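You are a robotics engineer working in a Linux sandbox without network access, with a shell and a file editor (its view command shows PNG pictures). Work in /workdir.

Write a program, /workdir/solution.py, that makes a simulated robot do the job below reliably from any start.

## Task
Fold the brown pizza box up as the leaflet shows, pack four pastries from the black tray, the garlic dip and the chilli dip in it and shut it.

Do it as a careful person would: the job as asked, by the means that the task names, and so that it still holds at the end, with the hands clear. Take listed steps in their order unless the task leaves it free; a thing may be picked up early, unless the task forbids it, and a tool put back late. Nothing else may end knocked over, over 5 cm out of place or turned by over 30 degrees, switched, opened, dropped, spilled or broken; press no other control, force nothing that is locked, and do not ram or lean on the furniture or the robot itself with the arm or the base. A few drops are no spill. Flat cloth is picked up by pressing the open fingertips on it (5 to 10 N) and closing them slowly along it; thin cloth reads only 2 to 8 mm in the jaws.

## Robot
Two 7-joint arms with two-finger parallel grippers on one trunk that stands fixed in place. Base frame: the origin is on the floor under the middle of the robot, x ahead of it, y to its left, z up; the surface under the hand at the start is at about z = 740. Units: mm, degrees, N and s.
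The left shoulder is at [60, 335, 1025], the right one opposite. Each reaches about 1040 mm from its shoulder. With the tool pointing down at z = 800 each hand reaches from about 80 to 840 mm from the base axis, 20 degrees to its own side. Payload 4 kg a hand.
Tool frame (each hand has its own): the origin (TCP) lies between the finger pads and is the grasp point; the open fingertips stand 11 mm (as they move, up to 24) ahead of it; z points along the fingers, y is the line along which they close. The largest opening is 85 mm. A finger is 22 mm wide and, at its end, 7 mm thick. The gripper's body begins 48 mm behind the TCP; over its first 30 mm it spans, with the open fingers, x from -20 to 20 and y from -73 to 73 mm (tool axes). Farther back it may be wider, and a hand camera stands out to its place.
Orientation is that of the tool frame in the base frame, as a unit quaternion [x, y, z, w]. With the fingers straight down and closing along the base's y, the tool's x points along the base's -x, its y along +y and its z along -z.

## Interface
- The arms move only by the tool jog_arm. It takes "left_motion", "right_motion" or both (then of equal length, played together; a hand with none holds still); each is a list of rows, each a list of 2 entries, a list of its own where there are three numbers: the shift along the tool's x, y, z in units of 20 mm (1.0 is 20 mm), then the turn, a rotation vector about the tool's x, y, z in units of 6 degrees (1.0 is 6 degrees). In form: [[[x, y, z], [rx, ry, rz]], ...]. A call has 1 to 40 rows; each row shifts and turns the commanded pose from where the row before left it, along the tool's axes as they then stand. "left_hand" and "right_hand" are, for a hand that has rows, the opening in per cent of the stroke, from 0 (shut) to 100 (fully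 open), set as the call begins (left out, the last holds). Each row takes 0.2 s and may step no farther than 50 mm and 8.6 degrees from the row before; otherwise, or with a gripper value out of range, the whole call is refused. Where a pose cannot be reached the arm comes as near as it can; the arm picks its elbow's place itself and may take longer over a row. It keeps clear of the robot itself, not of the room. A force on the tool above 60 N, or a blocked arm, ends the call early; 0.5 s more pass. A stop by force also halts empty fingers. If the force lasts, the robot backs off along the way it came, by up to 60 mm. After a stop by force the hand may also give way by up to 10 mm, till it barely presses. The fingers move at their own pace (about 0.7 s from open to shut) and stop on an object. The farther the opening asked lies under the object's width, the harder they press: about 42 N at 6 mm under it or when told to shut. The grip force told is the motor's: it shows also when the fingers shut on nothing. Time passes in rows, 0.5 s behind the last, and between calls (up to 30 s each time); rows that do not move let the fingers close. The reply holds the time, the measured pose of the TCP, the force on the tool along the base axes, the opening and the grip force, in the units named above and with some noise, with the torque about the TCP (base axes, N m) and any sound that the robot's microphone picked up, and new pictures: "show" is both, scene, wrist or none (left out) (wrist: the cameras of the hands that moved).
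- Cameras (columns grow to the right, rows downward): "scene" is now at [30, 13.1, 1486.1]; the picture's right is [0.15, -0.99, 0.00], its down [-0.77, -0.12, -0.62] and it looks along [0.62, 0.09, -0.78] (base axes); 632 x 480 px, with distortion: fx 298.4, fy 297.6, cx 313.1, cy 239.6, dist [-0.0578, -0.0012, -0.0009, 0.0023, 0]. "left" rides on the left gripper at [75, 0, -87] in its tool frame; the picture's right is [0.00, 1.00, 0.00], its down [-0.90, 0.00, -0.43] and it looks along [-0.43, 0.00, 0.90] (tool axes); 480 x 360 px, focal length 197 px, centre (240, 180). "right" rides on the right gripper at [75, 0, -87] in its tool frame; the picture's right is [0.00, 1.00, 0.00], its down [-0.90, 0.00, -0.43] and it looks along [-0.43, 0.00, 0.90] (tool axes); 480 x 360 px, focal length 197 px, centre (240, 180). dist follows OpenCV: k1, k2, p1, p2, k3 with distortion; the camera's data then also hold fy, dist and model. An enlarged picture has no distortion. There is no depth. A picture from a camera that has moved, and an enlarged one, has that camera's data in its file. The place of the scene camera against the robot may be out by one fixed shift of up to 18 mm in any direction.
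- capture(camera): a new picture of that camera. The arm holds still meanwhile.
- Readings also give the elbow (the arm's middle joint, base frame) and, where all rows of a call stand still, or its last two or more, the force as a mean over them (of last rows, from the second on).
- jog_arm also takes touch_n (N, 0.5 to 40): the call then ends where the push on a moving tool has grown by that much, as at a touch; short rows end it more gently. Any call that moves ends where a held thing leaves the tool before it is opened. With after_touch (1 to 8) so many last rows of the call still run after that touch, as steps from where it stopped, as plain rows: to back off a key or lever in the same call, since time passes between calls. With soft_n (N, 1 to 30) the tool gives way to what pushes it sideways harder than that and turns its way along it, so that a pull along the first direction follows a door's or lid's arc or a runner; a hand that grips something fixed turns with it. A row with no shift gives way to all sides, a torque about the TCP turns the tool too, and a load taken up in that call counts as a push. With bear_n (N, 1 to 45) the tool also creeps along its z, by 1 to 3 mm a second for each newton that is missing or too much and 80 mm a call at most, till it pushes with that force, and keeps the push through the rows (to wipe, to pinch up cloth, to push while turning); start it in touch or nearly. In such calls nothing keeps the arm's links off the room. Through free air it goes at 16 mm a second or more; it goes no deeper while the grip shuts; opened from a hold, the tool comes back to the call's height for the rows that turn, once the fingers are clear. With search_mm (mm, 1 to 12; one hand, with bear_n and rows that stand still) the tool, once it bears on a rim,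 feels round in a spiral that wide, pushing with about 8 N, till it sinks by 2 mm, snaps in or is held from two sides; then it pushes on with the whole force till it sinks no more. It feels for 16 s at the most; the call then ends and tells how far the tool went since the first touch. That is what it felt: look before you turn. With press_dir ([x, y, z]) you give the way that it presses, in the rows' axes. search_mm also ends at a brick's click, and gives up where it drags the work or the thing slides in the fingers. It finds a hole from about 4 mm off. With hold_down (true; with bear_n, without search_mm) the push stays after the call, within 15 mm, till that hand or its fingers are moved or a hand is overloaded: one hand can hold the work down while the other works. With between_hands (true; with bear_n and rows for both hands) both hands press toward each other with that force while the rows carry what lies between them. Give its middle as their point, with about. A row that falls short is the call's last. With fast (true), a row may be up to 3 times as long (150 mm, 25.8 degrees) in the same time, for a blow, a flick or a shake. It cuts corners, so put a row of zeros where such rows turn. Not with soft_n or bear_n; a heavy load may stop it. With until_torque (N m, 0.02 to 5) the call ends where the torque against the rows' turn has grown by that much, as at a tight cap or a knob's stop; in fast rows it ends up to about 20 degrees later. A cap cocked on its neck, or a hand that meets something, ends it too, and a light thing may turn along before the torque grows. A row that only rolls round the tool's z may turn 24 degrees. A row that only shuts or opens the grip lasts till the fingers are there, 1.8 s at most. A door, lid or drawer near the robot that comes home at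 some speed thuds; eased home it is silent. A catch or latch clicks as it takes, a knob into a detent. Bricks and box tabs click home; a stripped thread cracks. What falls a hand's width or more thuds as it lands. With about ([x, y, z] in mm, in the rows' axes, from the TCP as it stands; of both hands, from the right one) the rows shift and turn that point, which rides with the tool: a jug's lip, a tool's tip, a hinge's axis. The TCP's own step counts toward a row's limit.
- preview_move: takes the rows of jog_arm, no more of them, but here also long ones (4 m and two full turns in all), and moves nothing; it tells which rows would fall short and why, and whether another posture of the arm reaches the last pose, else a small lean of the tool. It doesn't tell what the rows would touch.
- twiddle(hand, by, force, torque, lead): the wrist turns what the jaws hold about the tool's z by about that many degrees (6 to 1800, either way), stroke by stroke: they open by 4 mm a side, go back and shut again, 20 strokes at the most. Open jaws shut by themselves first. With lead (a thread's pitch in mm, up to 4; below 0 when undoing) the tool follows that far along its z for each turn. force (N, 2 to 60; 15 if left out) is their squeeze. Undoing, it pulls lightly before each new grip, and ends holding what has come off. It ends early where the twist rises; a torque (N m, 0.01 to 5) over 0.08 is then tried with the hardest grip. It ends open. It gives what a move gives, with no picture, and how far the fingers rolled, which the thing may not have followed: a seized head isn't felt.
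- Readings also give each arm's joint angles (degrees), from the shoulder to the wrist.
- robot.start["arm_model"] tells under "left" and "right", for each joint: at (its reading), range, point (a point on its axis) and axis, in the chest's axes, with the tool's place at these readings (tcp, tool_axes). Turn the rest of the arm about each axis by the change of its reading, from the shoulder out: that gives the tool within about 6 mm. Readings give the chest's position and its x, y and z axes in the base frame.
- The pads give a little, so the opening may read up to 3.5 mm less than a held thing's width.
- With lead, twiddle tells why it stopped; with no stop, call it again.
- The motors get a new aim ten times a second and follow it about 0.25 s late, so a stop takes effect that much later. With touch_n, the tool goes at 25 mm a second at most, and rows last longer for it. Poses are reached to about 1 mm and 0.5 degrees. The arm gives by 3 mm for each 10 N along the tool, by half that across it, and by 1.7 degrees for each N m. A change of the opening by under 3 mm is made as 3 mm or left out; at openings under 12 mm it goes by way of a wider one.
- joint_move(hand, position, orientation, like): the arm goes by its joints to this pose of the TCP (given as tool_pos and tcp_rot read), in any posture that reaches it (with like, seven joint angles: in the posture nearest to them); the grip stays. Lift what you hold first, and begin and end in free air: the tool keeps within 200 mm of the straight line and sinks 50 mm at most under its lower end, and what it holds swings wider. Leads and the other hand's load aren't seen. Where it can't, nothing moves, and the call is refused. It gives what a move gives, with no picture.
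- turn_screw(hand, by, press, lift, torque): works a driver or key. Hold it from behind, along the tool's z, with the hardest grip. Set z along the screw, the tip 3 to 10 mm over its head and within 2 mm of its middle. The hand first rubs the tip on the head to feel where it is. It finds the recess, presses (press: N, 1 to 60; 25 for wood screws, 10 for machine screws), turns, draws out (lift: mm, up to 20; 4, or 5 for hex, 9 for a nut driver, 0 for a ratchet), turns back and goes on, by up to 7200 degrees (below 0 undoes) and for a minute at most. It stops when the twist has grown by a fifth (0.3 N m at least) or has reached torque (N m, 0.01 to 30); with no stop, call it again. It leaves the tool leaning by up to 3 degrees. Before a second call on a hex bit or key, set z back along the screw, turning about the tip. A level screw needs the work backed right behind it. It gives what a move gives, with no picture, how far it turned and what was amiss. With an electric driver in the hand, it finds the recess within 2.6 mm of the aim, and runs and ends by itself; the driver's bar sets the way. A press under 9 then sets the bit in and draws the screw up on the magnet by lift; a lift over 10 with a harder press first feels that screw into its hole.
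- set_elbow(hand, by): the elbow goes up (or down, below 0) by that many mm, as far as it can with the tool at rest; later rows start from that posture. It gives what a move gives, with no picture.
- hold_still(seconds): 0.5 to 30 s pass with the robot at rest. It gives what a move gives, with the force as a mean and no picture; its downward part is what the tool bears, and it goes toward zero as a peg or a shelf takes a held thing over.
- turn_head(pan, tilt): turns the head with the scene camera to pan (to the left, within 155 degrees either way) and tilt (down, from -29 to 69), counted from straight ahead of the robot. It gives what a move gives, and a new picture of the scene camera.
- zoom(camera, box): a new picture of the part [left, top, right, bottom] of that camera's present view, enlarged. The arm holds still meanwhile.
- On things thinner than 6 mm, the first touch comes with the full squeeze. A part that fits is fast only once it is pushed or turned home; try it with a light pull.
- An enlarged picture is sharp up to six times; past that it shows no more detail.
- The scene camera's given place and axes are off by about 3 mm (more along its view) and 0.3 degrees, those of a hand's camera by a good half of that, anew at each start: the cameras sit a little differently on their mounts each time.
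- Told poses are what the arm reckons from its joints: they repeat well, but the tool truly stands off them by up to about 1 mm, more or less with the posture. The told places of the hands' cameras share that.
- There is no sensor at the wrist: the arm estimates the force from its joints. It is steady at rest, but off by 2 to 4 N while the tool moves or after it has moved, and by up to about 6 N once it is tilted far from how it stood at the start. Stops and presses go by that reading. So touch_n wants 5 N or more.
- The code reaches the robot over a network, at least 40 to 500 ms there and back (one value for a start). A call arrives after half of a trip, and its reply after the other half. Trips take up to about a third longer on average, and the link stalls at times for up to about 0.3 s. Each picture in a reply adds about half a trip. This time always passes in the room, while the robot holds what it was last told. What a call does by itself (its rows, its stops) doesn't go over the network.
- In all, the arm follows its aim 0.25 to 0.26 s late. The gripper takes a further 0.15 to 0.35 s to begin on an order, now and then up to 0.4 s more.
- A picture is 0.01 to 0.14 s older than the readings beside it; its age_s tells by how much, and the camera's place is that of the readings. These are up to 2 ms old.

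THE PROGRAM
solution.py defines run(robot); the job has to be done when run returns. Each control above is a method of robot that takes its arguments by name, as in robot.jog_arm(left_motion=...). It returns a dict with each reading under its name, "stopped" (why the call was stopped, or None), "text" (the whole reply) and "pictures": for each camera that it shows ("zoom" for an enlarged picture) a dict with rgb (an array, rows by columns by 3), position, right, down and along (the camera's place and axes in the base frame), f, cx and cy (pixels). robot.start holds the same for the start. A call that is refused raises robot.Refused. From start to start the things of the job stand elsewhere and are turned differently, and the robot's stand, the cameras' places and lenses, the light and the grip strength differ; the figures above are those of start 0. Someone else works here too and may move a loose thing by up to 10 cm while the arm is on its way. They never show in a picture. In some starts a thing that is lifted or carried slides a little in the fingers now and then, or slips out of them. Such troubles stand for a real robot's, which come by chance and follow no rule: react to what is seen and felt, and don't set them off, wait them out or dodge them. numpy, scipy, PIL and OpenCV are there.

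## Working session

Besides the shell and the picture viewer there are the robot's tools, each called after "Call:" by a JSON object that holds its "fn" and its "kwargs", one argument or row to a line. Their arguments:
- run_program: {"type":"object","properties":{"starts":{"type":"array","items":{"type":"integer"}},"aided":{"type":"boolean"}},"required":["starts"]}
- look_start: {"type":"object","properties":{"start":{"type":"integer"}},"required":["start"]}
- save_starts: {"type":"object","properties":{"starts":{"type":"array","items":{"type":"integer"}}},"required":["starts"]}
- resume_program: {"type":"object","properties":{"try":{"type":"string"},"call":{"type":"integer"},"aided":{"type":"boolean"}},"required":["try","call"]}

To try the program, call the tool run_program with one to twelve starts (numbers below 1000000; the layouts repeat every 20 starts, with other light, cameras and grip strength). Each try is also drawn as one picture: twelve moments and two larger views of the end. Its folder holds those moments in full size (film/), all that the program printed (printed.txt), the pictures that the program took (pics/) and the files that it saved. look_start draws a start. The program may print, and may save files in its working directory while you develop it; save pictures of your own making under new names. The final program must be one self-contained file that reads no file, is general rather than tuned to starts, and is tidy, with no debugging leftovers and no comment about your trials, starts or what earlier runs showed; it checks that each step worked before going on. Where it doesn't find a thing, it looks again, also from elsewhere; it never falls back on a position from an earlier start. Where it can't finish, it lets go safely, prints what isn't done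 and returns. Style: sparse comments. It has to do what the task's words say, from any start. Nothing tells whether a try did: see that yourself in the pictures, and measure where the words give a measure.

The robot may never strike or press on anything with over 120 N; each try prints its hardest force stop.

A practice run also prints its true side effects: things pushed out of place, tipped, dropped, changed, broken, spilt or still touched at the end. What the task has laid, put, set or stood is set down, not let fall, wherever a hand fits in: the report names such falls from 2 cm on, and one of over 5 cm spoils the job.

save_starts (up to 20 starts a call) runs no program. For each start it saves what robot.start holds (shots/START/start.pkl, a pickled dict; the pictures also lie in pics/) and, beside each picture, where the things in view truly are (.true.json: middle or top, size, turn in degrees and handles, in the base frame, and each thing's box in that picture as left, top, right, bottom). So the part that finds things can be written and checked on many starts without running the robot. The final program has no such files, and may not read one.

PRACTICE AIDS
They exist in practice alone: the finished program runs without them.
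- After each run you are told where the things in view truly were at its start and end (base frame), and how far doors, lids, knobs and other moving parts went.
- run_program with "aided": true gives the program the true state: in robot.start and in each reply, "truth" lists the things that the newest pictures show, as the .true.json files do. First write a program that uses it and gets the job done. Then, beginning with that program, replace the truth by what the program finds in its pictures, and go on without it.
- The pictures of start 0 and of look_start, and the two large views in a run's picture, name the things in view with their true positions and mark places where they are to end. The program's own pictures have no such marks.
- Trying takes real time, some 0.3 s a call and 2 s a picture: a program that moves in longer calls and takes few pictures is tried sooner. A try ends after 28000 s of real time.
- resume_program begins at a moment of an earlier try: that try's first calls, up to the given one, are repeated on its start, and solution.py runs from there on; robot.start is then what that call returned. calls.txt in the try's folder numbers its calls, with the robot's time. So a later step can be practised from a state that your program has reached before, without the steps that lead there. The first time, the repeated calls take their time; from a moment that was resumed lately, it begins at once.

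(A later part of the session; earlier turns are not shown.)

```bash
cd /workdir && grep -n "^def \|^class \|    def " src/*.py
```

```text
src/a_geom.py:18:class Trouble(Exception):
src/a_geom.py:22:def V(*values):
src/a_geom.py:26:def norm(v):
src/a_geom.py:30:def unit(v):
src/a_geom.py:34:def sin(degrees):
src/a_geom.py:38:def cos(degrees):
src/a_geom.py:42:def heading(v):
src/a_geom.py:46:def wrap(degrees, period=360):
src/a_geom.py:50:def rot(axis, degrees):
src/a_geom.py:54:def span(half, step):
src/a_geom.py:60:def orient(azimuth, lean_x=0., lean_y=0.):
src/a_geom.py:64:def posed(position, R, near):
src/a_geom.py:71:def tips(width):
src/a_geom.py:76:def pose(point, azimuth, lean=(0, 0), at=(0, 0, tips(0))):
src/a_geom.py:81:def shift(tool, offset):
src/a_geom.py:85:def drawn_back(tool, distance):
src/a_geom.py:89:class Frame:
src/a_geom.py:92:    def __init__(self, x, y, yaw, front):
src/a_geom.py:96:    def vec(self, x, y, z=0):
src/a_geom.py:99:    def point(self, x, y, z=0):
src/a_geom.py:102:    def place(self, points):
src/a_geom.py:105:    def local(self, points):
src/a_geom.py:108:    def pose(self, point, azimuth, lean=(0, 0), at=(0, 0, tips(0))):
src/a_geom.py:112:    def moved(self, x, y, yaw=0):
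src/a_geom.py:115:    def facing(self, front):
src/a_geom.py:119:def blank():
src/a_geom.py:121:    def across(half0, y0, half1, y1):
src/a_geom.py:145:def folded(angles):
src/a_geom.py:155:def corners(angles, names):
src/a_geom.py:159:def dotted(a, b, step=10):
src/a_geom.py:164:def outward(outline):
src/a_geom.py:170:def cut_edges(name):
src/b_vision.py:3:class View:
src/b_vision.py:6:    def __init__(self, picture, fix=None):
src/b_vision.py:13:    def correct(self, fix):
src/b_vision.py:16:    def project(self, points):
src/b_vision.py:20:    def sample(self, picture, grid):
src/b_vision.py:24:    def plan(self, xs, ys, z=TABLE):
src/b_vision.py:31:    def grain(self):
src/b_vision.py:35:    def edges(self, slack):
src/b_vision.py:52:    def response(self, points, tangents, offsets=np.zeros((1, 3)), slack=0):
src/b_vision.py:66:def lines(angles, eye, names):
src/b_vision.py:93:def search(view, box, angles, names, reach, turns, step):
src/b_vision.py:107:def refine(view, box, angles, names, depth=False):
src/b_vision.py:121:def fit(view, box, angles, names, reach, turn, depth=False):
src/b_vision.py:128:def family(name):
src/b_vision.py:132:def match(view, box, angles, names):
src/b_vision.py:137:def crest(view, box, angles, names):
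src/b_vision.py:146:def gauge(view, box, angles, ranges, names, score=match):
src/b_vision.py:152:def table_edge(view):
src/b_vision.py:164:class Room:
src/b_vision.py:168:    def __init__(self, view, edge):
src/b_vision.py:181:    def clearance(self, points):
src/b_vision.py:186:def peaks(score, least, apart):
src/b_vision.py:195:def striped(view, thing):
src/b_vision.py:207:def find_pastries(view, xs, ys):
src/b_vision.py:233:def find_dips(view, xs, ys, channel):
src/b_vision.py:247:def find(kind, view, xs, ys):
src/c_robot.py:3:def wrist_reach(hand, tool):
src/c_robot.py:7:def easiest(hand, options, poses):
src/c_robot.py:13:class Chain:
src/c_robot.py:16:    def __init__(self, model, chest):
src/c_robot.py:21:    def forward(self, joints):
src/c_robot.py:31:    def solve(self, tool, joints):
src/c_robot.py:44:class Arms:
src/c_robot.py:47:    def __init__(self, robot):
src/c_robot.py:55:    def call(self, control, **arguments):
src/c_robot.py:61:    def measured(self, hand):
src/c_robot.py:65:    def sync(self, hand):
src/c_robot.py:68:    def width(self, hand):
src/c_robot.py:71:    def force(self, hand):
src/c_robot.py:74:    def lag(self, hand):
src/c_robot.py:77:    def squeeze(self, hand):
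src/c_robot.py:80:    def pressing(self, hand, tool, force):
src/c_robot.py:87:    def swing(self, hand, tool):
src/c_robot.py:96:    def row(self, hand, tool):
src/c_robot.py:101:    def go(self, ways, step=46, turn=8.2, widths=None, **options):
src/c_robot.py:129:    def move(self, hand, *way, width=None, **options):
src/c_robot.py:132:    def rise(self, hand, height, **options):
src/c_robot.py:135:    def grip(self, hand, width, rows=3):
src/c_robot.py:138:    def release(self, hand, width):
src/c_robot.py:142:    def wait(self, seconds):
src/c_robot.py:145:    def let_go(self):
src/d_job.py:16:class Leaf:
src/d_job.py:19:    def __init__(self, box, crease, out, size, height=0):
src/d_job.py:22:    def along(self, angle):
src/d_job.py:25:    def inward(self, angle):
src/d_job.py:28:    def finger(self, angle, azimuth, lean, depth=14):
src/d_job.py:32:        def half(direction):
src/d_job.py:42:def fingers(thing, azimuth, opening):
src/d_job.py:48:def gap(points, things):
src/d_job.py:58:class Job:
src/d_job.py:59:    def __init__(self, robot):
src/d_job.py:66:    def hands(self):
src/d_job.py:70:    def angle(self, name):
src/d_job.py:73:    def scene(self, point, half):
src/d_job.py:79:    def park(self):
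src/d_job.py:83:    def aside(self):
src/d_job.py:92:    def survey(self):
src/d_job.py:125:    def edge_hands(box):
src/d_job.py:129:    def locate(self, unsure=()):
src/d_job.py:143:    def measure(self, names, ranges):
src/d_job.py:146:    def measure_panel(self, name):
src/d_job.py:155:    def measure_lid(self):
src/d_job.py:169:    def demand(self, name, wanted, needed):
src/d_job.py:177:    def hover(self, hand, make, width=None, unsure=()):
src/d_job.py:185:    def hold(self, hand, box, spot, azimuth, lean, force=28, width=85):
src/d_job.py:193:    def unhold(self, hand, tool, height=100):
src/d_job.py:197:    def pinch(self, hand, make, opening, least, most, unsure=()):
src/d_job.py:206:    def push_over(self, hand, leaf, azimuth, lean, start, end, forces, seconds, back):
src/d_job.py:216:    def bend(self, hand, name, leaf, azimuth, lean, end, forces, seconds, back):
src/d_job.py:223:    def free_place(self, start, outline, xs, yaw=0):
src/d_job.py:225:        def worth(frame):
src/d_job.py:231:    def work_place(self, outline):
src/d_job.py:234:    def slide_to_edge(self):
src/d_job.py:239:        def finger(hand, frame, height=0):
src/d_job.py:243:        def hover(frame, *heights):
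src/d_job.py:246:        def press(frames, force):
src/d_job.py:267:    def far_side(self):
src/d_job.py:275:        def side():
src/d_job.py:278:        def rocker(lean):
src/d_job.py:309:    def lift_near_side(self):
src/d_job.py:313:        def jaws(box, tilt=0, lean=0, height=0):
src/d_job.py:335:    def near_side(self):
src/d_job.py:340:        def side():
src/d_job.py:354:    def fold_ear(self, hand, name, sx, sy, end):
src/d_job.py:355:        def finger(angle, lean=0):
src/d_job.py:367:    def ears(self):
src/d_job.py:389:    def front_wall(self):
src/d_job.py:393:        def chain():
src/d_job.py:396:        def wall(box):
src/d_job.py:399:        def jaws(y, z, lean=0):
src/d_job.py:437:    def lock_front(self):
src/d_job.py:451:    def take_front(self):
src/d_job.py:455:        def jaws(box, lean, tip=0):
src/d_job.py:470:    def tip(self, jaws, angle):
src/d_job.py:480:    def back_wall(self):
src/d_job.py:507:    def start_crease(self, name, azimuth, reach):
src/d_job.py:512:        def jaws(skew, angle=0):
src/d_job.py:531:    def stand_up(self):
src/d_job.py:540:    def lay_on_lid(self):
src/d_job.py:553:    def lid_panel(self, name):
src/d_job.py:566:        def leaf():
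src/d_job.py:586:    def outside(self, kind, view, xs, ys):
src/d_job.py:591:    def seek(self, kind):
src/d_job.py:604:    def wrist_view(self, hand):
src/d_job.py:608:    def jaws(hand, kind, thing, azimuth, height=8):
src/d_job.py:612:        def leaning(lean):
src/d_job.py:616:    def grip_lightly(self, hand, tool, opening, width):
src/d_job.py:626:    def set_down(self, hand, tool, opening):
src/d_job.py:633:    def take(self, hand, kind, thing, azimuth):
src/d_job.py:637:        def natural(turn):
src/d_job.py:663:    def over_rim(self, points):
src/d_job.py:667:    def make_room(self, hand, pastry, azimuth, others):
src/d_job.py:669:        def worth(offset):
src/d_job.py:683:    def travel(self, hand, tool, **options):
src/d_job.py:694:    def filled(self, slot, view):
src/d_job.py:699:    def pack(self, slot):
src/d_job.py:714:        def over_slot(box):
src/d_job.py:732:    def shut(self):
src/d_job.py:736:        def jaws(y, z, lean):
src/d_job.py:739:        def pushing(angle):
src/d_job.py:743:        def embracing(angle):
src/d_job.py:747:        def nail(y, z, lean=18):
src/d_job.py:777:    def steps(self):
src/d_job.py:785:    def attempt(self, step, tries=3):
src/d_job.py:797:def run(robot):
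```

```bash
cd /workdir && sed -n 1,265p src/d_job.py
```

```text
ALL = list(PANELS)
OUTLINE = np.vstack([EDGES[name][0] for name in ALL])
# What must be clear of other things while the walls are folded, and while the lid is: card and fingers.
WALLS_ROOM = np.vstack([OUTLINE, dotted(V(-55, 202, 0), V(-25, 202, 0)), dotted(V(165, -130, 0), V(165, 130, 0))])
LID_ROOM = np.vstack([OUTLINE[OUTLINE[:, 1] < -135], dotted(V(-20, -365, 0), V(20, -365, 0)),
                      dotted(V(-105, 110, 0), V(105, 110, 0)), dotted(V(170, -270, 0), V(170, 90, 0))])
LEANS = sorted(range(-24, 25, 2), key=abs)
WIDTHS = {'pastry': 36, 'garlic dip': 44, 'chilli dip': 44}
# Kind, x, y and the hand's azimuth in the box.
SLOTS = (('pastry', -54, -32, 0), ('pastry', 50, 28, 90), ('pastry', 0, 28, 90), ('pastry', -50, 28, 90),
         ('garlic dip', 50, -44, 90), ('chilli dip', 2, -44, 0))


class Leaf:
    """A panel that a closed hand pushes round its crease from outside."""

    def __init__(self, box, crease, out, size, height=0):
        self.box, self.crease, self.out, self.size = box, V(*crease, CARD / 2 + height), V(*out, 0), size

    def along(self, angle):
        return self.out * cos(angle) + Z * sin(angle)

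    def inward(self, angle):
        return self.box.vec(*self.along(angle + 90))

    def finger(self, angle, azimuth, lean, depth=14):
        """The pose at which the fingers touch the panel at this angle, reaching `depth` past its edge."""
        R = orient(azimuth, *lean)

        def half(direction):
            return 11 * abs(R[:, 0] @ direction) + 7 * abs(R[:, 1] @ direction)
        face = max(angle, heading(-V(R[:, 2] @ self.out, R[2, 2])))
        normal = self.along(face + 90)
        edge = self.crease + self.size * self.along(angle) - CARD / 2 * self.along(angle + 90) - half(normal) * normal
        if angle < 90:
            depth = min(depth, (edge[2] - half(Z) - 3) / sin(face))
        return self.box.pose(edge - depth * self.along(face), azimuth, lean)


def fingers(thing, azimuth, opening):
    """Points on the table that open fingers cover round a thing."""
    points = V(*itertools.product((-11, 0, 11), [side * (opening / 2 + more) for side in (1, -1) for more in (0, 9)], [0]))
    return thing[:2] + (points @ rot(Z, azimuth).T)[:, :2]


def gap(points, things):
    """The least distance from these points to any of these things."""
    least = np.inf
    for kind, thing in things:
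        core, radius = ((23, 8), 10) if kind == 'pastry' else ((0, 0), 22)
        beyond = abs((points - thing[:2]) @ rot(Z, thing[2])[:2, :2]) - core
        least = min(least, norm(np.maximum(beyond, 0)).min() - radius)
    return least


class Job:
    def __init__(self, robot):
        self.arms = Arms(robot)
        self.head = self.fix = self.view = self.box = self.edge = self.room = None
        self.angles, self.overfold, self.packed = {}, {}, []
        self.retry = self.last_try = False

    @property
    def hands(self):
        """The hand by the front wall and the hand by the lid."""
        return HANDS[::self.box.front]

    def angle(self, name):
        return self.angles.get(name, 0)

    def scene(self, point, half):
        size = V(1, .75) * min(310, self.head.f * half / ((point - self.head.eye) @ self.head.axes[2]))
        middle = np.clip(self.head.project(point), size, V(*self.head.rgb.shape[1::-1]) - size)
        window = np.r_[middle - size, middle + size].astype(int).tolist()
        return View(self.arms.call('zoom', camera='scene', box=window)['pictures']['zoom'], self.fix)

    def park(self):
        for hand in sorted(HANDS, key=lambda hand: -SIDE[hand] * self.arms.aim[hand][1]):
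            self.arms.swing(hand, V(330, 520 * SIDE[hand], 1080, 0, 0, 0))

    def aside(self):
        """Takes both hands out of the camera's way."""
        ways, height = {}, TABLE + max(130, corners(self.angles, ALL)[:, 2].max() + 55)
        for hand, y in zip(self.hands, (210, -400 if self.angle('inner') else -250)):
            aim = self.arms.aim[hand]
            ways[hand] = [shift(aim, max(0, height - aim[2]) * Z),
                          np.r_[self.box.point(0, y)[:2], height, aim[3], 0, 10 * SIDE[hand]]]
        self.arms.go(ways)

    def survey(self):
        """Finds the blank, the table's edge and the things round it, and sets the scene camera by the hands' cameras."""
        arms, self.fix = self.arms, None
        self.park()
        self.head = View(arms.call('turn_head', pan=0, tilt=55)['pictures']['scene'])
        for half, reach, turn in ((430, 180, 45), (600, 320, 90)):
            view = self.scene(V(480, -20, TABLE), half)
            seen, score, _ = max((fit(view, Frame(480, 0, 0, front), {}, ALL, reach, turn) for front in (1, -1)),
                                 key=lambda found: found[1])
            if score > .45:
                break
        middle = seen.point(0, -70)
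        seen, _, lift = fit(self.scene(middle, 320), seen, {}, ALL, 12, 3, depth=True)
        table, close = self.scene(V(520, 0, TABLE), 760), []
        for turned in (self.edge_hands(seen)):
            arms.go({hand: [V(min(middle[0], 560), middle[1] + 130 * SIDE[hand], 1050,
                              -180 * SIDE[hand] * (hand == turned), 0, 0)] for hand in HANDS}, widths=dict.fromkeys(HANDS, 85))
            for hand in HANDS:
                left = 15 if (hand == 'left') == (hand == turned) else 145
                view = View(arms.call('zoom', camera=hand, box=[left, 0, left + 320, 240])['pictures']['zoom'])
                found = fit(view, seen, {}, ALL, 30, 1.5)[0]
                close.append(np.r_[found.centre[:2], found.yaw])
        close = np.array(close)
        if norm(close[:, :2] - close[:, :2].mean(0)).max() > 8:
            raise Trouble('the cameras disagree on where the blank lies')
        self.box = Frame(*close.mean(0), seen.front)
        turn = rot(Z, self.box.yaw - seen.yaw)
        self.fix = turn, self.box.centre - turn @ (seen.centre + lift * Z)
        table.correct(self.fix)
        self.edge = table_edge(table)
        self.room = Room(table, self.edge)

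    @staticmethod
    def edge_hands(box):
        """The hand that tips the blank over the table's edge, and the hand that folds the far side."""
        return HANDS[::1 if box.centre[1] < 40 else -1]

    def locate(self, unsure=()):
        """Finds the box again, by the panels whose angles are known; tells how far it has moved."""
        names = [name for name in ALL if not any(name in family(other) for other in unsure)]
        for reach, turn in ((110, 15), (200, 45)):
            self.view = self.scene(self.box.point(0, -70), reach + 200)
            near = fit(self.view, self.box, self.angles, names, 16, 3)
            far = fit(self.view, self.box, self.angles, names, reach, turn)
            box, score, _ = far if far[1] > 1.2 * near[1] else near
            moved = norm(box.centre - self.box.centre) + 2 * abs(box.yaw - self.box.yaw)
            if score > (.18 if moved < 25 else .32):
                self.box = box
                return moved
        raise Trouble('the box was not found')

    def measure(self, names, ranges):
        self.angles = gauge(self.view, self.box, self.angles, ranges, names)

    def measure_panel(self, name):
        """A low panel shows by its outline, an upright one by its cut edge."""
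        low = gauge(self.view, self.box, self.angles, {name: np.arange(0, 53, 2.)}, family(name))
        high = gauge(self.view, self.box, self.angles, {name: np.arange(50, 116.)}, [name], crest)
        for ear in family(name)[1:]:
            high = gauge(self.view, self.box, high, {ear: np.arange(-60, 120, 2.)}, [ear], crest)
        low_fit, high_fit = (match(self.view, self.box, angles, family(name)) for angles in (low, high))
        self.angles = high if high_fit > .7 * low_fit else low

    def measure_lid(self):
        """Finds out whether the box stands on its floor or lies on its lid, and how far the back wall is up."""
        start, known, found = self.box, self.angles, []
        for tipped, unsure in ((0, ['back']), (1, ['front', 'far side', 'near side'])):
            self.box, self.angles = start, {**known, 'floor': tipped * known['back']}
            with contextlib.suppress(Trouble):
                self.locate(unsure)
                trials = [{**known, 'floor': tipped * back, 'back': back} for back in np.arange(0, 66, .75)]
                angles = max(trials, key=lambda trial: match(self.view, self.box, trial, ALL))
                found.append((match(self.view, self.box, angles, ALL), self.box, angles))
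        if not found:
            raise Trouble('the box was not found')
        _, self.box, self.angles = max(found, key=lambda entry: entry[0])

    def demand(self, name, wanted, needed):
        """Checks a crease; one that sprang back too far is folded further the next time."""
        angle = self.angle(name)
        if angle < (needed if self.last_try else wanted):
            if angle > needed - 20:
                self.overfold[name] = min(14, self.overfold.get(name, 0) + (wanted + 3 - angle) / .6)
            raise Trouble(f'the {name} stands at {angle:.0f} degrees')

    def hover(self, hand, make, width=None, unsure=()):
        """Keeps the hand at the pose make(box) until the box is seen to lie still."""
        for _ in range(3):
            self.arms.move(hand, make(self.box), width=width)
            if self.locate(unsure) < 8:
                return
        raise Trouble('the box keeps moving')

    def hold(self, hand, box, spot, azimuth, lean, force=28, width=85):
        """Presses the card on the table with open fingers."""
        tool = box.pose((*spot, CARD), azimuth, lean, (0, 0, tips(width)))
        self.arms.move(hand, shift(tool, 90 * Z), width=width)
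        self.arms.move(hand, shift(tool, 8 * Z))
        self.arms.move(hand, self.arms.pressing(hand, tool, -force * Z), step=5)
        return tool

    def unhold(self, hand, tool, height=100):
        self.arms.move(hand, tool, shift(tool, 3 * Z), *[shift(tool, z * Z) for z in (6, 20, height)],
                       width=min(85, self.arms.width(hand) + 4))

    def pinch(self, hand, make, opening, least, most, unsure=()):
        self.hover(hand, lambda box: drawn_back(make(box), 70), opening, unsure)
        tool = make(self.box)
        self.arms.move(hand, tool, step=25)
        self.arms.grip(hand, 0, 4)
        self.arms.taken_at[hand] = tool[2]
        if not least < self.arms.width(hand) < most:
            raise Trouble('the wall is not between the fingers')

    def push_over(self, hand, leaf, azimuth, lean, start, end, forces, seconds, back):
        """Folds a panel well past where it is to stay, lets the crease set and eases off."""
        arms = self.arms
        arms.move(hand, *[arms.pressing(hand, leaf.finger(angle, azimuth, lean),
                                        np.interp(angle, (start, 130, max(end, 131)), forces) * leaf.inward(angle))
                          for angle in np.linspace(start, end, 16)], step=10)
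        arms.wait(seconds)
        way = [leaf.finger(angle, azimuth, lean) for angle in np.linspace(end - 10, back, 7)]
        arms.move(hand, *way, shift(way[-1], 20 * Z), shift(way[-1], 80 * Z), step=30)

    def bend(self, hand, name, leaf, azimuth, lean, end, forces, seconds, back):
        """Comes down outside a panel that already stands up a little, and folds it."""
        start = max(20, self.angle(name) - 15)
        outside = shift(leaf.finger(start, azimuth, lean), 12 * leaf.box.vec(*leaf.out))
        self.arms.move(hand, shift(outside, 75 * Z), outside, width=0)
        self.push_over(hand, leaf, azimuth, lean, start, end + self.overfold.get(name, 0), forces, seconds, back)

    def free_place(self, start, outline, xs, yaw=0):
        """The frame with the most room for this outline that the box can slide to."""
        def worth(frame):
            between = start.moved(*(frame.centre - start.centre)[:2] / 2, (frame.yaw - start.yaw) / 2)
            return (min(20, self.room.clearance(frame.place(outline))) - .03 * abs(frame.centre[1] - start.centre[1])
                    + .5 * min(5, self.room.clearance(between.place(outline))) - .04 * abs(frame.centre[0] - 480))
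        return max((Frame(x, start.centre[1] + y, yaw, start.front) for x in xs for y in span(130, 4)), key=worth)

    def work_place(self, outline):
        return self.free_place(self.box, outline, self.edge + 152 + np.arange(0, 160, 6))

    def slide_to_edge(self):
        """Drags the flat blank with both hands until its near side overhangs the table."""
        arms, holder, gap = self.arms, self.edge_hands(self.box)[0], self.edge - PLATE
        x, slack = 153 + max(self.edge - 115, PLATE + .17 * gap), np.clip(.11 * gap, 3.5, 7)

        def finger(hand, frame, height=0):
            point = frame.point(45, 165 if hand == self.hands[0] else -290, CARD + height)
            return pose(point, SIDE[holder] * (90 if hand == holder else 180))

        def hover(frame, *heights):
            return {hand: [finger(hand, frame, height) for height in heights] for hand in HANDS}

        def press(frames, force):
            return {hand: [arms.pressing(hand, finger(hand, frame), force) for frame in frames] for hand in HANDS}
        for _ in range(8):
            arms.go(hover(self.box, 35), widths=dict.fromkeys(HANDS, 0))
            if self.locate() > 12:
                continue
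            start, way = self.box, [self.box]
            for share in (.35, .7, 1):
                way.append(self.free_place(way[-1], OUTLINE, [x + (1 - share) * (start.centre[0] - x)],
                                           (1 - share) * start.yaw))
            off = way[-1].centre - start.centre
            if abs(off[0]) < slack and abs(off[1]) < 14 and abs(start.yaw) < .3 * slack:
                return arms.go(hover(start, 100))
            way = [start.moved(*1.1 * (frame.centre - start.centre)[:2], 1.1 * (frame.yaw - start.yaw)) for frame in way[1:]]
            arms.go(hover(start, 6))
            arms.go(press([start], -9 * Z), step=4)
            arms.go(press(way, -9 * Z + 3 * unit(off)), step=9)
            arms.go(hover(way[-1], 3, 20), step=8)
            self.box = start.moved(*off[:2], -start.yaw)
        raise Trouble("the blank does not slide to the table's edge")
```

```bash
cd /workdir && sed -n 584,805p src/d_job.py
```

```text
        self.demand(name, *limits)

    def outside(self, kind, view, xs, ys):
        """The things of this kind in the picture that are not packed yet."""
        return [thing for thing in find(kind, view, xs, ys) if thing[0] > self.edge
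                and all(norm(thing[:2] - self.box.point(*slot[1:3])[:2]) > 20 for slot in self.packed)]

    def seek(self, kind):
        """Looks for the next thing on its usual side, then on the other, then with the arms out of the way."""
        usual = 1 if kind == 'pastry' else -1
        for look, side in enumerate((usual, -usual, usual, -usual)):
            if look == 2:
                self.park()
            middle = V(self.edge + 250, 340 * side, TABLE)
            things = self.outside(kind, self.scene(middle, 370), middle[0] + span(270, 1.5), middle[1] + span(370, 1.5))
            if things:
                distances = norm(V(*things)[:, :2] - self.box.centre[:2])
                return things[(distances + 1000 * (distances < 150)).argmin()]
        raise Trouble(f'no {kind} was found')

    def wrist_view(self, hand):
        return View(self.arms.read['pictures'][hand])

    @staticmethod
    def jaws(hand, kind, thing, azimuth, height=8):
        """The pose that grips a thing, leaning if the arm needs that."""
        towards = unit(V(60, 335 * SIDE[hand]) - thing[:2])

        def leaning(lean):
            return pose((*thing[:2], TABLE + height + 30 * sin(abs(lean))), azimuth, lean * towards, (0, 0, tips(WIDTHS[kind])))
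        return leaning(easiest(hand, LEANS, lambda lean: [leaning(lean), shift(leaning(lean), 50 * Z)]))

    def grip_lightly(self, hand, tool, opening, width):
        self.arms.move(hand, shift(tool, 45 * Z), width=opening)
        self.arms.move(hand, shift(tool, 30 * Z), tool, step=10)
        for under in (3, 6, 9):
            self.arms.grip(hand, width - under, 2)
            if self.arms.squeeze(hand) > 1:
                self.arms.taken_at[hand] = tool[2]
                return
        raise Trouble('nothing is between the fingers')

    def set_down(self, hand, tool, opening):
        self.arms.move(hand, shift(tool, 30 * Z), shift(tool, 8 * Z), step=14)
        self.arms.taken_at.pop(hand)
        self.arms.move(hand, shift(tool, 3 * Z), tool)
        self.arms.grip(hand, opening)
        self.arms.move(hand, shift(tool, 25 * Z), step=20)

    def take(self, hand, kind, thing, azimuth):
        """Grips a thing clear of its neighbours, and gives where it lay and the pose of the grip."""
        arms, width = self.arms, WIDTHS[kind]

        def natural(turn):
            return turn - 180 * SIDE[hand] * (turn * SIDE[hand] > 125)
        for _ in range(5):
            turn = natural(azimuth + (wrap(thing[2] - azimuth, 180) if kind == 'pastry' else 0))
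            self.travel(hand, shift(self.jaws(hand, kind, thing, turn), rot(Z, turn) @ V(-18, 0, 50)),
                        width=width + 18, show='wrist')
            view, xs, ys = self.wrist_view(hand), thing[0] + span(130, 1.), thing[1] + span(130, 1.)
            seen = self.outside(kind, view, xs, ys)
            if not seen:
                raise Trouble(f'the {kind} is not where it was seen')
            before, thing = thing, min(seen, key=lambda other: norm(other[:2] - thing[:2]))
            if norm(thing[:2] - before[:2]) > 12:
                continue
            others = [(name, other) for name in WIDTHS for other in find(name, view, xs, ys)
                      if norm(other[:2] - thing[:2]) > 20]
            turns = [wrap(thing[2] - azimuth, 180)] if kind == 'pastry' else sorted(range(-75, 91, 15), key=abs)
            grips = [(natural(azimuth + turn), width + more) for turn in turns for more in (18, 12, 7)]
            turn, opening = max(grips, key=lambda grip: min(4, gap(fingers(thing, *grip), others)))
            if gap(fingers(thing, turn, opening), others) < 1 and kind == 'pastry':
                thing = self.make_room(hand, thing, turn, others)
                continue
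            tool = self.jaws(hand, kind, thing, turn, self.over_rim(fingers(thing, turn, opening)))
            self.grip_lightly(hand, tool, opening, width)
            return thing, tool
        raise Trouble(f'the {kind} cannot be gripped')

    def over_rim(self, points):
        """The height of fingertips at these places that keeps them off a tray's rim."""
        return 13 if (abs(self.room.clearance(points[:, None]) + 5) < 11).any() else 8

    def make_room(self, hand, pastry, azimuth, others):
        """Takes a pastry by its ends and lays it on the tray further from its neighbour."""
        def worth(offset):
            moved = pastry + np.r_[offset, 0]
            body = np.vstack([fingers(moved, azimuth, 16), fingers(moved, azimuth + 90, 46)])
            return (min(6, gap(np.vstack([body, fingers(moved, azimuth, 48), fingers(moved, azimuth + 90, 74)]), others))
                    - max(0, 12 + self.room.clearance(body[:, None]).max()) - .03 * norm(offset))
        offset = max(V(*itertools.product(span(90, 3), repeat=2)), key=worth)
        across = min((azimuth - 90, azimuth + 90), key=lambda turn: abs(turn + 35 * SIDE[hand]))
        tool = self.jaws(hand, 'pastry', pastry, across, self.over_rim(fingers(pastry, across, 80)))
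        tool[2] -= tips(WIDTHS['pastry']) - tips(66)
        self.grip_lightly(hand, tool, 80, 66)
        self.arms.rise(hand, 30, step=12)
        self.set_down(hand, shift(tool, np.r_[offset, 0]), 76)
        return pastry + np.r_[offset, 0]

    def travel(self, hand, tool, **options):
        """Goes to a pose over the box's walls, and over its raised lid where that is in the way."""
        lid, marks = corners(self.angles, family('lid')), np.linspace(self.arms.aim[hand], tool, 13)
        places = self.box.local(marks[:, :3])
        by_lid = (abs(places[:, 0]) < 210) & (places[:, 1] < -60) & (places[:, 1] > lid[:, 1].min() - 110)
        by_walls = (abs(places[:, :2]) < (190, 170)).all(1)
        floor = TABLE + np.where(by_lid, lid[:, 2].max() + 42, np.where(by_walls, 92, 0))
        floor = np.max([floor, np.r_[floor[1:], 0], np.r_[0, floor[:-1]]], 0)
        marks[:, 2] = np.maximum(marks[:, 2], floor)
        self.arms.move(hand, *marks, tool, **options)

    def filled(self, slot, view):
        spot = self.box.point(*slot[1:3])
        return any(norm(seen[:2] - spot[:2]) < 16
                   for seen in find(slot[0], view, spot[0] + span(70, 1.), spot[1] + span(70, 1.)))

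    def pack(self, slot):
        kind, x, y, azimuth = slot
        arms = self.arms
        if self.retry:
            self.aside()
            self.locate(['back'])
            if self.filled(slot, self.view):
                return self.packed.append(slot)
        thing = self.seek(kind)
        hand = HANDS[int(thing[1] < self.box.centre[1] - 80 * self.box.front)]
        other = HANDS[hand == 'left']
        if abs(arms.aim[other][1] - self.box.centre[1]) < 250:
            self.travel(other, np.r_[self.box.centre + V(0, 400 * SIDE[other], 150), arms.aim[other][3], 0, 0])
        thing, tool = self.take(hand, kind, thing, self.box.yaw + self.box.front * azimuth)

        def over_slot(box):
            target = box.yaw + box.front * azimuth
            turn = target - tool[3] + (wrap(tool[3] - thing[2], 180) if kind == 'pastry' else 0)
            offset = rot(Z, turn) @ (tool[:3] - V(*thing[:2], TABLE + 1))
            return np.r_[box.point(x, y) + offset, tool[3] + turn, rot(Z, turn)[:2, :2] @ tool[4:]]
        arms.rise(hand, 36, step=12)
        self.travel(hand, shift(over_slot(self.box), 66 * Z), step=35)
        self.hover(hand, lambda box: shift(over_slot(box), 66 * Z), unsure=['back'])
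        place = over_slot(self.box)
        if arms.squeeze(hand) < .5:
            raise Trouble(f'the {kind} has slipped out')
        arms.move(hand, shift(place, 60 * Z))
        self.set_down(hand, place, WIDTHS[kind] + 7)
        arms.move(hand, shift(place, 70 * Z), show='wrist')
        if not self.filled(slot, self.wrist_view(hand)):
            raise Trouble(f'the {kind} is not in its place in the box')
        self.packed.append(slot)

    def shut(self):
        """One hand closes the lid and backs the box; the other stops the box in front, then tucks the flap in."""
        arms, (front, back) = self.arms, self.hands

        def jaws(y, z, lean):
            return self.box.pose((0, y, z), 0, (0, -lean), (0, -42.5, tips(85)))

        def pushing(angle):
            radius, off = np.interp(angle, (0, 30, 63), (75, 70, 60)), np.interp(angle, (0, 42), (6, 1.3))
            return jaws(-81.5 + radius * sin(angle) - off * cos(angle), 52.3 + radius * cos(angle) + off * sin(angle), 48)

        def embracing(angle):
            lean = 90 - angle + np.degrees(np.arcsin((1.3 + 34.3 * sin(angle) - 2 * cos(angle)) / 85))
            return jaws(-83.5 + 85 * cos(lean), 18 + 85 * sin(lean), lean)

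        def nail(y, z, lean=18):
            return self.box.pose((0, y, z), 90, (0, lean), (-11, 0, tips(0)))
        self.travel(back, np.r_[self.box.point(0, -400, 160), self.box.yaw, 0, 0], width=85)
        self.travel(front, nail(109, 115, 30), width=0)
        self.locate(['back'])
        self.measure(family('back'), {'back': np.arange(15, 72, 1.5), 'lid': np.arange(0, 70 if self.retry else 9, 3.)})
        R, t = folded(self.angles)['lid']
        _, end_y, end_z = R @ V(0, -285.5, 0) + t
        low = min(end_z - 28, 127)
        arms.move(back, jaws(end_y - 90, low + 20, 48))
        arms.move(front, nail(109, 115, 30), nail(99, 35, 30))
        arms.move(front, nail(84, 35, 30), step=6)
        arms.move(back, jaws(end_y - 40, low, 48))
        arms.move(back, jaws(end_y + 10, low, 48), jaws(max(end_y + 10, -181), 127, 48), step=12)
        arms.move(back, *[pushing(angle) for angle in np.linspace(0, 56, 8)], embracing(63), embracing(67), step=12)
        arms.move(front, nail(112, 45, 30), nail(118, 105, 25), step=12)
        arms.move(front, nail(95, 105), nail(75, 92), nail(58, 84), step=6)
        arms.go({front: [nail(59, 73), nail(61, 62)], back: [embracing(74), embracing(82)]}, step=4, turn=2)
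        arms.move(back, embracing(86), step=4, turn=2)
        arms.move(front, nail(85, 66), step=5)
        arms.move(front, nail(120, 130))
        arms.move(back, embracing(90), arms.pressing(back, embracing(90), -10 * Z), step=3, turn=2)
        arms.move(back, shift(embracing(90), self.box.vec(0, -6, 6)), shift(embracing(90), self.box.vec(0, -20, 30)), step=5)
        arms.rise(back, 80)
        self.angles.update({'back': 90, 'lid': 90, 'flap': 88, 'far back ear': 90, 'near back ear': 90})
        self.aside()
        self.locate(['lid'])
        self.measure(family('lid'), {'lid': np.arange(10, 100.)})
        self.demand('lid', 86, 86)

    def steps(self):
        return [('find the blank', self.survey), ('fold the far side', self.far_side), ('fold the near side', self.near_side),
                ('fold the ears', self.ears), ('fold the front wall', self.front_wall), ('lock the tabs', self.lock_front),
                ('raise the back wall', self.back_wall), ('crease the lid', self.lay_on_lid),
                *[(f'fold the {name}', functools.partial(self.lid_panel, name)) for name in ('near wing', 'far wing', 'flap')],
                ('stand the box up', self.stand_up),
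                *[(f'pack a {slot[0]}', functools.partial(self.pack, slot)) for slot in SLOTS], ('shut the lid', self.shut)]

    def attempt(self, step, tries=3):
        """Does a step, again if need be; gives what went wrong in the end, or None."""
        for number in range(tries):
            self.retry, self.last_try = number > 0, number == tries - 1
            try:
                return step()
            except (Trouble, self.arms.robot.Refused) as trouble:
                problem = str(trouble)
                self.arms.let_go()
        return problem


def run(robot):
    job = Job(robot)
    steps = job.steps()
    for done, (name, step) in enumerate(steps):
        problem = job.attempt(step)
        if problem:
            print(f"Could not {name}: {problem}. Not done: {'; '.join(name for name, _ in steps[done:])}.")
            return
    print('The box is folded, packed and shut.')
```

```bash
cd /workdir && cat src/c_robot.py && sed -n 1,35p src/b_vision.py && sed -n 150,248p src/b_vision.py && cat dev/wrap.py
```

```text
def wrist_reach(hand, tool):
    return norm(tool[:3] - 309.5 * orient(*tool[3:])[:, 2] - V(60, 335 * SIDE[hand], 1025))


def easiest(hand, options, poses):
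    """The first option for which all poses(option) are within the arm's reach, else the one that comes nearest."""
    return min(options, key=lambda option: max(max(268 - reach, reach - 705, 0)
                                               for reach in (wrist_reach(hand, tool) for tool in poses(option))))


class Chain:
    """An arm's kinematics."""

    def __init__(self, model, chest):
        self.axes, self.points = unit(V(*model['axis'])), V(*model['point']) + chest
        self.at, self.range = V(*model['at']), V(*model['range'])
        self.tcp, self.tool = V(*model['tcp']) + chest, V(*model['tool_axes']).T

    def forward(self, joints):
        R, t, points, axes = np.eye(3), np.zeros(3), [], []
        for axis, point, angle in zip(self.axes, self.points, joints - self.at):
            points.append(R @ point + t)
            axes.append(R @ axis)
            turn = rot(axis, angle)
            R, t = R @ turn, t + R @ (point - turn @ point)
        tcp = R @ self.tcp + t
        return tcp, R @ self.tool, np.vstack([np.cross(axes, tcp - points).T, np.transpose(axes)])

    def solve(self, tool, joints):
        weights = V(1, 1, 1, 300, 300, 300)
        for _ in range(80):
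            tcp, R, J = self.forward(joints)
            J = J * weights[:, None]
            error = np.r_[tool[:3] - tcp, Rotation.from_matrix(orient(*tool[3:]) @ R.T).as_rotvec()] * weights
            change = np.degrees(J.T @ np.linalg.solve(J @ J.T + 25 * np.eye(6), error))
            joints = np.clip(joints + change * 15 / max(15, abs(change).max()), *self.range.T)
            if abs(change).max() < .1:
                break
        return joints


class Arms:
    """Moves the hands through poses in the base frame."""

    def __init__(self, robot):
        self.robot, self.read, self.clicks = robot, dict(robot.start), 0
        self.chains = {hand: Chain(robot.start['arm_model'][hand], V(*self.read['chest position'])) for hand in HANDS}
        self.aim = {hand: V(0, 0, 0, -35 * SIDE[hand], 0, 0) for hand in HANDS}
        self.taken_at = {}
        for hand in HANDS:
            self.sync(hand)

    def call(self, control, **arguments):
        reply = getattr(self.robot, control)(**arguments)
        self.read.update(reply)
        self.clicks += sum(line.count('click') for line in reply['text'].split('\n') if 'heard' in line)
        return reply

    def measured(self, hand):
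        R = Rotation.from_quat(self.read[hand + '_tcp_rot']).as_matrix()
        return posed(self.read[hand + '_tool_pos'], R, self.aim[hand][3])

    def sync(self, hand):
        self.aim[hand] = self.measured(hand)

    def width(self, hand):
        return self.read[hand + '_grip_width']

    def force(self, hand):
        return norm(V(*self.read[hand + '_force']))

    def lag(self, hand):
        return norm(self.measured(hand)[:3] - self.aim[hand][:3])

    def squeeze(self, hand):
        return self.read[hand + '_finger_force']

    def pressing(self, hand, tool, force):
        """The aim that makes the springy arm push with this force when the tool is held at this pose."""
        chain = self.chains[hand]
        _, R, J = chain.forward(chain.solve(tool, V(*self.read[hand + '_joint angles'])))
        give = J[:3] @ np.diag(V(.82, 1.13, 1.25, .6, 2.1, 2.6, 0) * 1e-6) @ J[:3].T + R @ np.diag([.1, .1, .29]) @ R.T
        return shift(tool, give @ force)

    def swing(self, hand, tool):
        """Goes to the pose by the joints, with the elbow up."""
        side = SIDE[hand]
        bearing = heading(tool[:2] - V(60, 335 * side))
        like = self.chains[hand].solve(tool, V(-bearing * side, 30, 0, 85, 0, 65, (bearing - tool[3]) * side))
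        self.call('joint_move', hand=hand, position=tool[:3].tolist(), like=like.tolist(),
                  orientation=Rotation.from_matrix(orient(*tool[3:])).as_quat().tolist())
        self.aim[hand] = tool

    def row(self, hand, tool):
        R, step = orient(*self.aim[hand][3:]), tool[:3] - self.aim[hand][:3]
        self.aim[hand] = tool
        return [(R.T @ step / 20).tolist(), (Rotation.from_matrix(R.T @ orient(*tool[3:])).as_rotvec(True) / 6).tolist()]

    def go(self, ways, step=46, turn=8.2, widths=None, **options):
        """Takes each hand through its poses, by at most so many mm and degrees a row."""
        hands, count = list(ways), max(map(len, ways.values()))
        marks = np.stack([[self.aim[hand], *way] + [way[-1]] * (count - len(way)) for hand, way in ways.items()], 1)
        path = []
        for a, b in zip(marks, marks[1:]):
            change = b - a
            rows = max(norm(change[:, :3]).max() / step, (abs(change[:, 3]) + norm(change[:, 4:])).max() / turn)
            path += list(np.linspace(a, b, int(rows - 1e-6) + 2)[1:])
        options.update({hand + '_hand': width / .85 for hand, width in (widths or {}).items() if width is not None})
        while path:
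            part, path = path[:40], path[40:]
            motions = {hand + '_motion': [self.row(hand, tools[i]) for tools in part] for i, hand in enumerate(hands)}
            reply = self.call('jog_arm', **motions, **options)
            short = 'out of reach' in reply['text'] or any(self.lag(hand) > 8 + 1.1 * self.force(hand) for hand in hands)
            for hand in hands:
                free = self.aim[hand][2] > TABLE + 90 and self.force(hand) < 4.5 and hand not in self.taken_at
                if reply['stopped'] or short or free and self.lag(hand) > 2.3:
                    self.sync(hand)
            if not reply['stopped'] and not short:
                continue
            if 'left the tool' not in (reply['stopped'] or '') or any(hand in self.taken_at for hand in hands):
                raise Trouble(reply['stopped'] or 'a pose was out of reach')
            path = part + path
            now = V(*[self.aim[hand] for hand in hands])
            path = path[norm((path - now).reshape(len(path), -1)).argmin():]
            return self.go({hand: [tools[i] for tools in path] for i, hand in enumerate(hands)}, step, turn, **options)

    def move(self, hand, *way, width=None, **options):
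        self.go({hand: way}, widths={hand: width}, **options)

    def rise(self, hand, height, **options):
        self.move(hand, shift(self.aim[hand], height * Z), **options)

    def grip(self, hand, width, rows=3):
        self.move(hand, *[self.aim[hand]] * rows, width=width)

    def release(self, hand, width):
        self.taken_at.pop(hand, None)
        self.grip(hand, width)

    def wait(self, seconds):
        self.call('hold_still', seconds=seconds)

    def let_go(self):
        """Sets down what is held and draws both hands up and out."""
        for hand in sorted(HANDS, key=lambda hand: (hand in self.taken_at, -norm(self.aim[hand][4:]))):
            if hand in self.taken_at:
                level = self.taken_at.pop(hand)
                with contextlib.suppress(Trouble, self.robot.Refused):
                    self.rise(hand, min(0, level - self.aim[hand][2]), touch_n=10)
                with contextlib.suppress(Trouble, self.robot.Refused):
                    self.grip(hand, max(32, self.width(hand) + 8))
            with contextlib.suppress(Trouble, self.robot.Refused):
                if self.aim[hand][2] < TABLE + 150:
                    self.move(hand, drawn_back(self.aim[hand], 45), step=10)
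                    self.rise(hand, max(0, TABLE + 160 - self.aim[hand][2]))
            self.sync(hand)


class View:
    """A picture without distortion, and maps of its sharp edges in twelve directions."""

    def __init__(self, picture, fix=None):
        self.rgb, self.f, self.middle = picture['rgb'], picture['f'], V(picture['cx'], picture['cy'])
        self.eye, self.axes = V(*picture['position']), V(picture['right'], picture['down'], picture['along'])
        self.maps = {}
        if fix is not None:
            self.correct(fix)

    def correct(self, fix):
        self.eye, self.axes = fix[0] @ self.eye + fix[1], self.axes @ fix[0].T

    def project(self, points):
        seen = (points - self.eye) @ self.axes.T
        return self.middle + self.f * seen[..., :2] / seen[..., 2:]

    def sample(self, picture, grid):
        uv = self.project(grid).astype(np.float32)
        return cv2.remap(picture, uv[..., 0], uv[..., 1], cv2.INTER_LINEAR).astype(np.float32)

    def plan(self, xs, ys, z=TABLE):
        """The picture laid on a level plane (rows along x, columns along y), and where it is valid."""
        grid = np.stack(np.broadcast_arrays(xs[:, None], ys, z), -1)
        uv = self.project(grid)
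        return self.sample(self.rgb, grid), ((uv >= 0) & (uv <= V(*self.rgb.shape[1::-1]) - 1)).all(-1)

    def grain(self):
        light = np.log(self.rgb[..., 0].astype(np.float32) + 25)
        return cv2.GaussianBlur(np.hypot(*np.gradient(light)), (0, 0), 1.2)

    def edges(self, slack):


def table_edge(view):
    """The x of the table's near edge."""
    xs = np.arange(165., 520)
    picture, valid = view.plan(xs, span(550, 5))
    light = np.log(picture[..., 0] + 10)
    rise = np.mean(np.clip(light[4:] - light[:-4], -.3, .3) * (valid[4:] & valid[:-4]), 1)
    first = rise.argmax()
    if rise[first] < .04:
        raise Trouble("the table's edge was not found")
    return xs[2 + first + np.flatnonzero(rise[first:first + 20] > .4 * rise[first])[-1] - 2]


class Room:
    """How far each place on the table is from the things that stand on it."""
    STEP = 2.5

    def __init__(self, view, edge):
        xs, ys = np.arange(edge + 8, edge + 600, self.STEP), span(650, self.STEP)
        picture, valid = view.plan(xs, ys, TABLE + 6)
        warmth = cv2.blur(picture[..., 0] - picture[..., 2], (2, 2))
        plain = np.uint8(valid & (warmth < .35 * np.median(warmth[valid])))
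        plain, taken = cv2.morphologyEx(plain, cv2.MORPH_OPEN, np.ones((3, 3))), np.zeros_like(plain)
        for outline in cv2.findContours(plain, cv2.RETR_EXTERNAL, cv2.CHAIN_APPROX_SIMPLE)[0]:
            if cv2.contourArea(outline) * self.STEP ** 2 > 4000:
                cv2.fillConvexPoly(taken, cv2.convexHull(outline), 1)
        taken = np.pad(taken, ((80, 0), (0, 0)))
        outside, inside = (cv2.distanceTransform(mask, cv2.DIST_L2, 5) for mask in (1 - taken, taken))
        self.corner, self.free = V(xs[0] - 80 * self.STEP, ys[0]), (outside - inside) * self.STEP

    def clearance(self, points):
        cells = np.clip((points[..., :2] - self.corner) / self.STEP + .5, 0, V(*self.free.shape) - 1).astype(int)
        return self.free[cells[..., 0], cells[..., 1]].min(-1)


def peaks(score, least, apart):
    found, score = [], score.copy()
    while score.max() > least and len(found) < 14:
        i, j = np.unravel_index(score.argmax(), score.shape)
        found.append((i, j))
        cv2.circle(score, (int(j), int(i)), apart, -1, -1)
    return found


def striped(view, thing):
    """Whether three dark stripes, no redder than the crust between them, lie across this place."""
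    slant, across = np.meshgrid(span(25.3, 2.1), span(9, 3), indexing='ij')
    grid = np.stack([slant - .45 * across, across, 0 * across], -1) @ rot(Z, thing[2]).T + V(*thing[:2], TABLE + 25)
    profile = view.sample(view.rgb, grid).mean(1) + 1
    red, yellowness = profile[:, 0], profile[:, 1] / profile[:, 0]
    dark = [k + red[k:k + 3].argmin() for k in (3, 11, 19)]
    contrast = np.log((np.minimum(red[:-1:8], red[8::8]) + 20) / (red[dark] + 20))
    tint = yellowness[dark] - np.maximum(yellowness[:-1:8], yellowness[8::8])
    return contrast.min() > .2 and tint.min() > -.09


def find_pastries(view, xs, ys):
    """(x, y, heading of the long axis) of each pastry, known by its three slanted stripes."""
    step = xs[1] - xs[0]
    picture, valid = view.plan(xs, ys, TABLE + 25)
    light = np.log(picture[..., 0] + 20)
    golden = (picture[..., 0] - picture[..., 2]) / (picture.sum(2) + 30)
    x, y = np.meshgrid(span(32, step), span(32, step), indexing='ij')
    turns, scores = np.arange(0, 180, 7.5), []
    for turn in turns:
        along, across = x * cos(turn) + y * sin(turn), y * cos(turn) - x * sin(turn)
        slant = along + .45 * across
        top = np.float32((abs(slant) < 25) & (abs(along) < 27) & (abs(across) < 12.5))
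        top /= top.sum()
        stripes = np.exp(-(wrap(slant, 16.8) / 2.2) ** 2 / 2)
        stripes = (top * stripes).sum() - stripes
        stripes = np.float32(top * stripes / np.sqrt((top * stripes ** 2).sum()))
        spread = cv2.filter2D(light ** 2, -1, top) - cv2.filter2D(light, -1, top) ** 2
        scores.append(cv2.filter2D(light, -1, stripes) / np.sqrt(abs(spread) + .006))
    scores, found = np.array(scores), []
    for i, j in peaks(scores.max(0) * valid * (cv2.GaussianBlur(golden, (0, 0), 6 / step) > .1), .5, int(30 / step)):
        k = scores[:, i, j].argmax()
        before, best, after = scores[[k - 1, k, (k + 1) % len(turns)], i, j]
        found.append(V(xs[i], ys[j], turns[k] + 3.75 * (after - before) / (2 * best - before - after + 1e-6)))
    return [thing for thing in found if striped(view, thing)]


def find_dips(view, xs, ys, channel):
    """(x, y, 0) of each round lid of this pure colour; its print and glare are filled in."""
    step = xs[1] - xs[0]
    picture, valid = view.plan(xs, ys, TABLE + 28)
    ratio = picture[..., channel] / (np.delete(picture, channel, 2).max(2) + 12)
    coloured, lid = np.uint8(valid & (ratio > (1.8, 1.1)[channel])), np.zeros(valid.shape, np.float32)
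    for outline in cv2.findContours(coloured, cv2.RETR_EXTERNAL, cv2.CHAIN_APPROX_SIMPLE)[0]:
        cv2.fillConvexPoly(lid, cv2.convexHull(outline), 1)
    radius = np.hypot(*np.meshgrid(span(30, step), span(30, step)))
    disc = np.float32(np.clip((22.5 - radius) / 2, -1, 1) * (radius < 29))
    score = cv2.filter2D(lid, -1, disc / disc[disc > 0].sum())
    return [V(xs[i], ys[j], 0) for i, j in peaks(score, .45, int(35 / step))]


def find(kind, view, xs, ys):
    return find_pastries(view, xs, ys) if kind == 'pastry' else find_dips(view, xs, ys, int(kind == 'garlic dip'))


import pickle, traceback, os
np.set_printoptions(precision=1, suppress=True, linewidth=200)
NM = dict(Rs='near side', Ls='far side', Rfe='near front ear', Lfe='far front ear', Rbe='near back ear', Lbe='far back ear', fw='front', wt='rim', iw='inner', bw='back', lid='lid', flap='flap', Rw='near wing', Lw='far wing')
TN = dict(Rs='right side', Ls='left side', Rfe='right front ear', Lfe='left front ear', Rbe='right back ear', Lbe='left back ear', fw='front wall', wt='wall top', iw='inner wall', bw='back wall', lid='lid', flap='lid flap', Rw='right lid wing', Lw='left lid wing')
N = [0]; LOGF = open('log.txt', 'w')
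def log(*a): print(*a, file=LOGF, flush=True)
def where(): return '>'.join(f'{f.name}:{f.lineno}' for f in traceback.extract_stack() if f.name in Job.__dict__ and f.name not in ('attempt', 'steps'))
_call = Arms.call
def call(self, control, **kw):
    r = _call(self, control, **kw); N[0] += 1
    extra = ' | '.join(l for l in r['text'].split('\n') if l.strip() and not l.startswith(('t:', 'left_', 'right_', 'chest', 'head', 'left joints allow', 'right joints allow')))[:240]
    hs = [h for h in HANDS if h + '_motion' in kw]
    log(f"#{N[0]} t={self.read['t']:.0f} {control} {where()}", *[f"{h[0]} p={self.aim[h]} lag={(self.measured(h) - self.aim[h])[:3]} F={V(*self.read[h + '_force'])} w={self.width(h)} g={self.squeeze(h)}" for h in hs], '>> ' + extra if extra and control != 'zoom' else '')
    return r
Arms.call = call
def truth(job):
    T = {t['name'].replace('brown pizza box', '').strip(): t for t in job.arms.read.get('truth') or []}
    if '' not in T: return ''
    b = T['']; flip = (lambda k: {'R': 'L', 'L': 'R'}.get(k[0], k[0]) + k[1:]) if job.box.front < 0 else (lambda k: k)
    return f"err={(job.box.centre - b['centre'])[:2]},{wrap(job.box.yaw - b['yaw'], 180):.1f} tilt={b['tilt']} " + ' '.join(f"{k}={T[TN[flip(k)]]['now']:.0f}" for k in NM if TN[flip(k)] in T and abs(T[TN[flip(k)]]['now']) > 2)
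_locate = Job.locate
def locate(self, unsure=()):
    m = _locate(self, unsure)
    log(f"   LOC {self.box.centre[:2]},{self.box.yaw:.1f} moved={m:.0f} score={match(self.view, self.box, self.angles, ALL):.2f}", truth(self)); return m
Job.locate = locate
def attempt(self, step, tries=3):
    def logged():
        try: step()
        except (Trouble, self.arms.robot.Refused) as e:
            tb = [f'{f.name}:{f.lineno}' for f in traceback.extract_tb(e.__traceback__)][1:]
            print(f'TROUBLE #{N[0]}', str(e)[:150], tb[:3]); log('TROUBLE', e, tb); raise
        finally:
            if self.box: log('   EST', ' '.join(f'{k}={self.angles[v]:.0f}' for k, v in NM.items() if v in self.angles), 'clicks', self.arms.clicks, 'edge', self.edge)
    return _attempt(self, logged, TRIES)
_attempt = Job.attempt; Job.attempt = attempt
KEEP = ('head', 'fix', 'box', 'edge', 'room', 'angles', 'overfold', 'packed')
def freeze(v): return (type(v).__name__, v.__dict__) if isinstance(v, (View, Frame, Room)) else (None, v)
def thaw(k, v):
    if not k: return v
    o = object.__new__(globals()[k]); o.__dict__.update(v); return o
def run(robot):
    first = 0
    if RESUME:
        robot.start['arm_model'] = pickle.load(open(RESUME, 'rb'))['model']
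        if 'left_tool_pos' not in robot.start: robot.start.update(robot.hold_still(seconds=.5))
    job = Job(robot)
    if RESUME:
        S = pickle.load(open(RESUME, 'rb')); first = S['step']; N[0] = S['n']; job.arms.aim = S['aim']; job.arms.clicks = S['clicks']
        for k in KEEP: setattr(job, k, thaw(*S[k]))
    for i, (name, step) in enumerate(job.steps()):
        if i < first: continue
        if i >= UNTIL: return
        pickle.dump(dict({k: freeze(getattr(job, k)) for k in KEEP}, step=i, n=N[0], aim=job.arms.aim, clicks=job.arms.clicks, model=robot.start['arm_model']), open(f'state{i}.pkl', 'wb'))
        log(f'=== {i} {name} from call {N[0]}')
        problem = job.attempt(step)
        if problem: print('FAILED', name, problem); return
    print('DONE', job.arms.read['t'])
```

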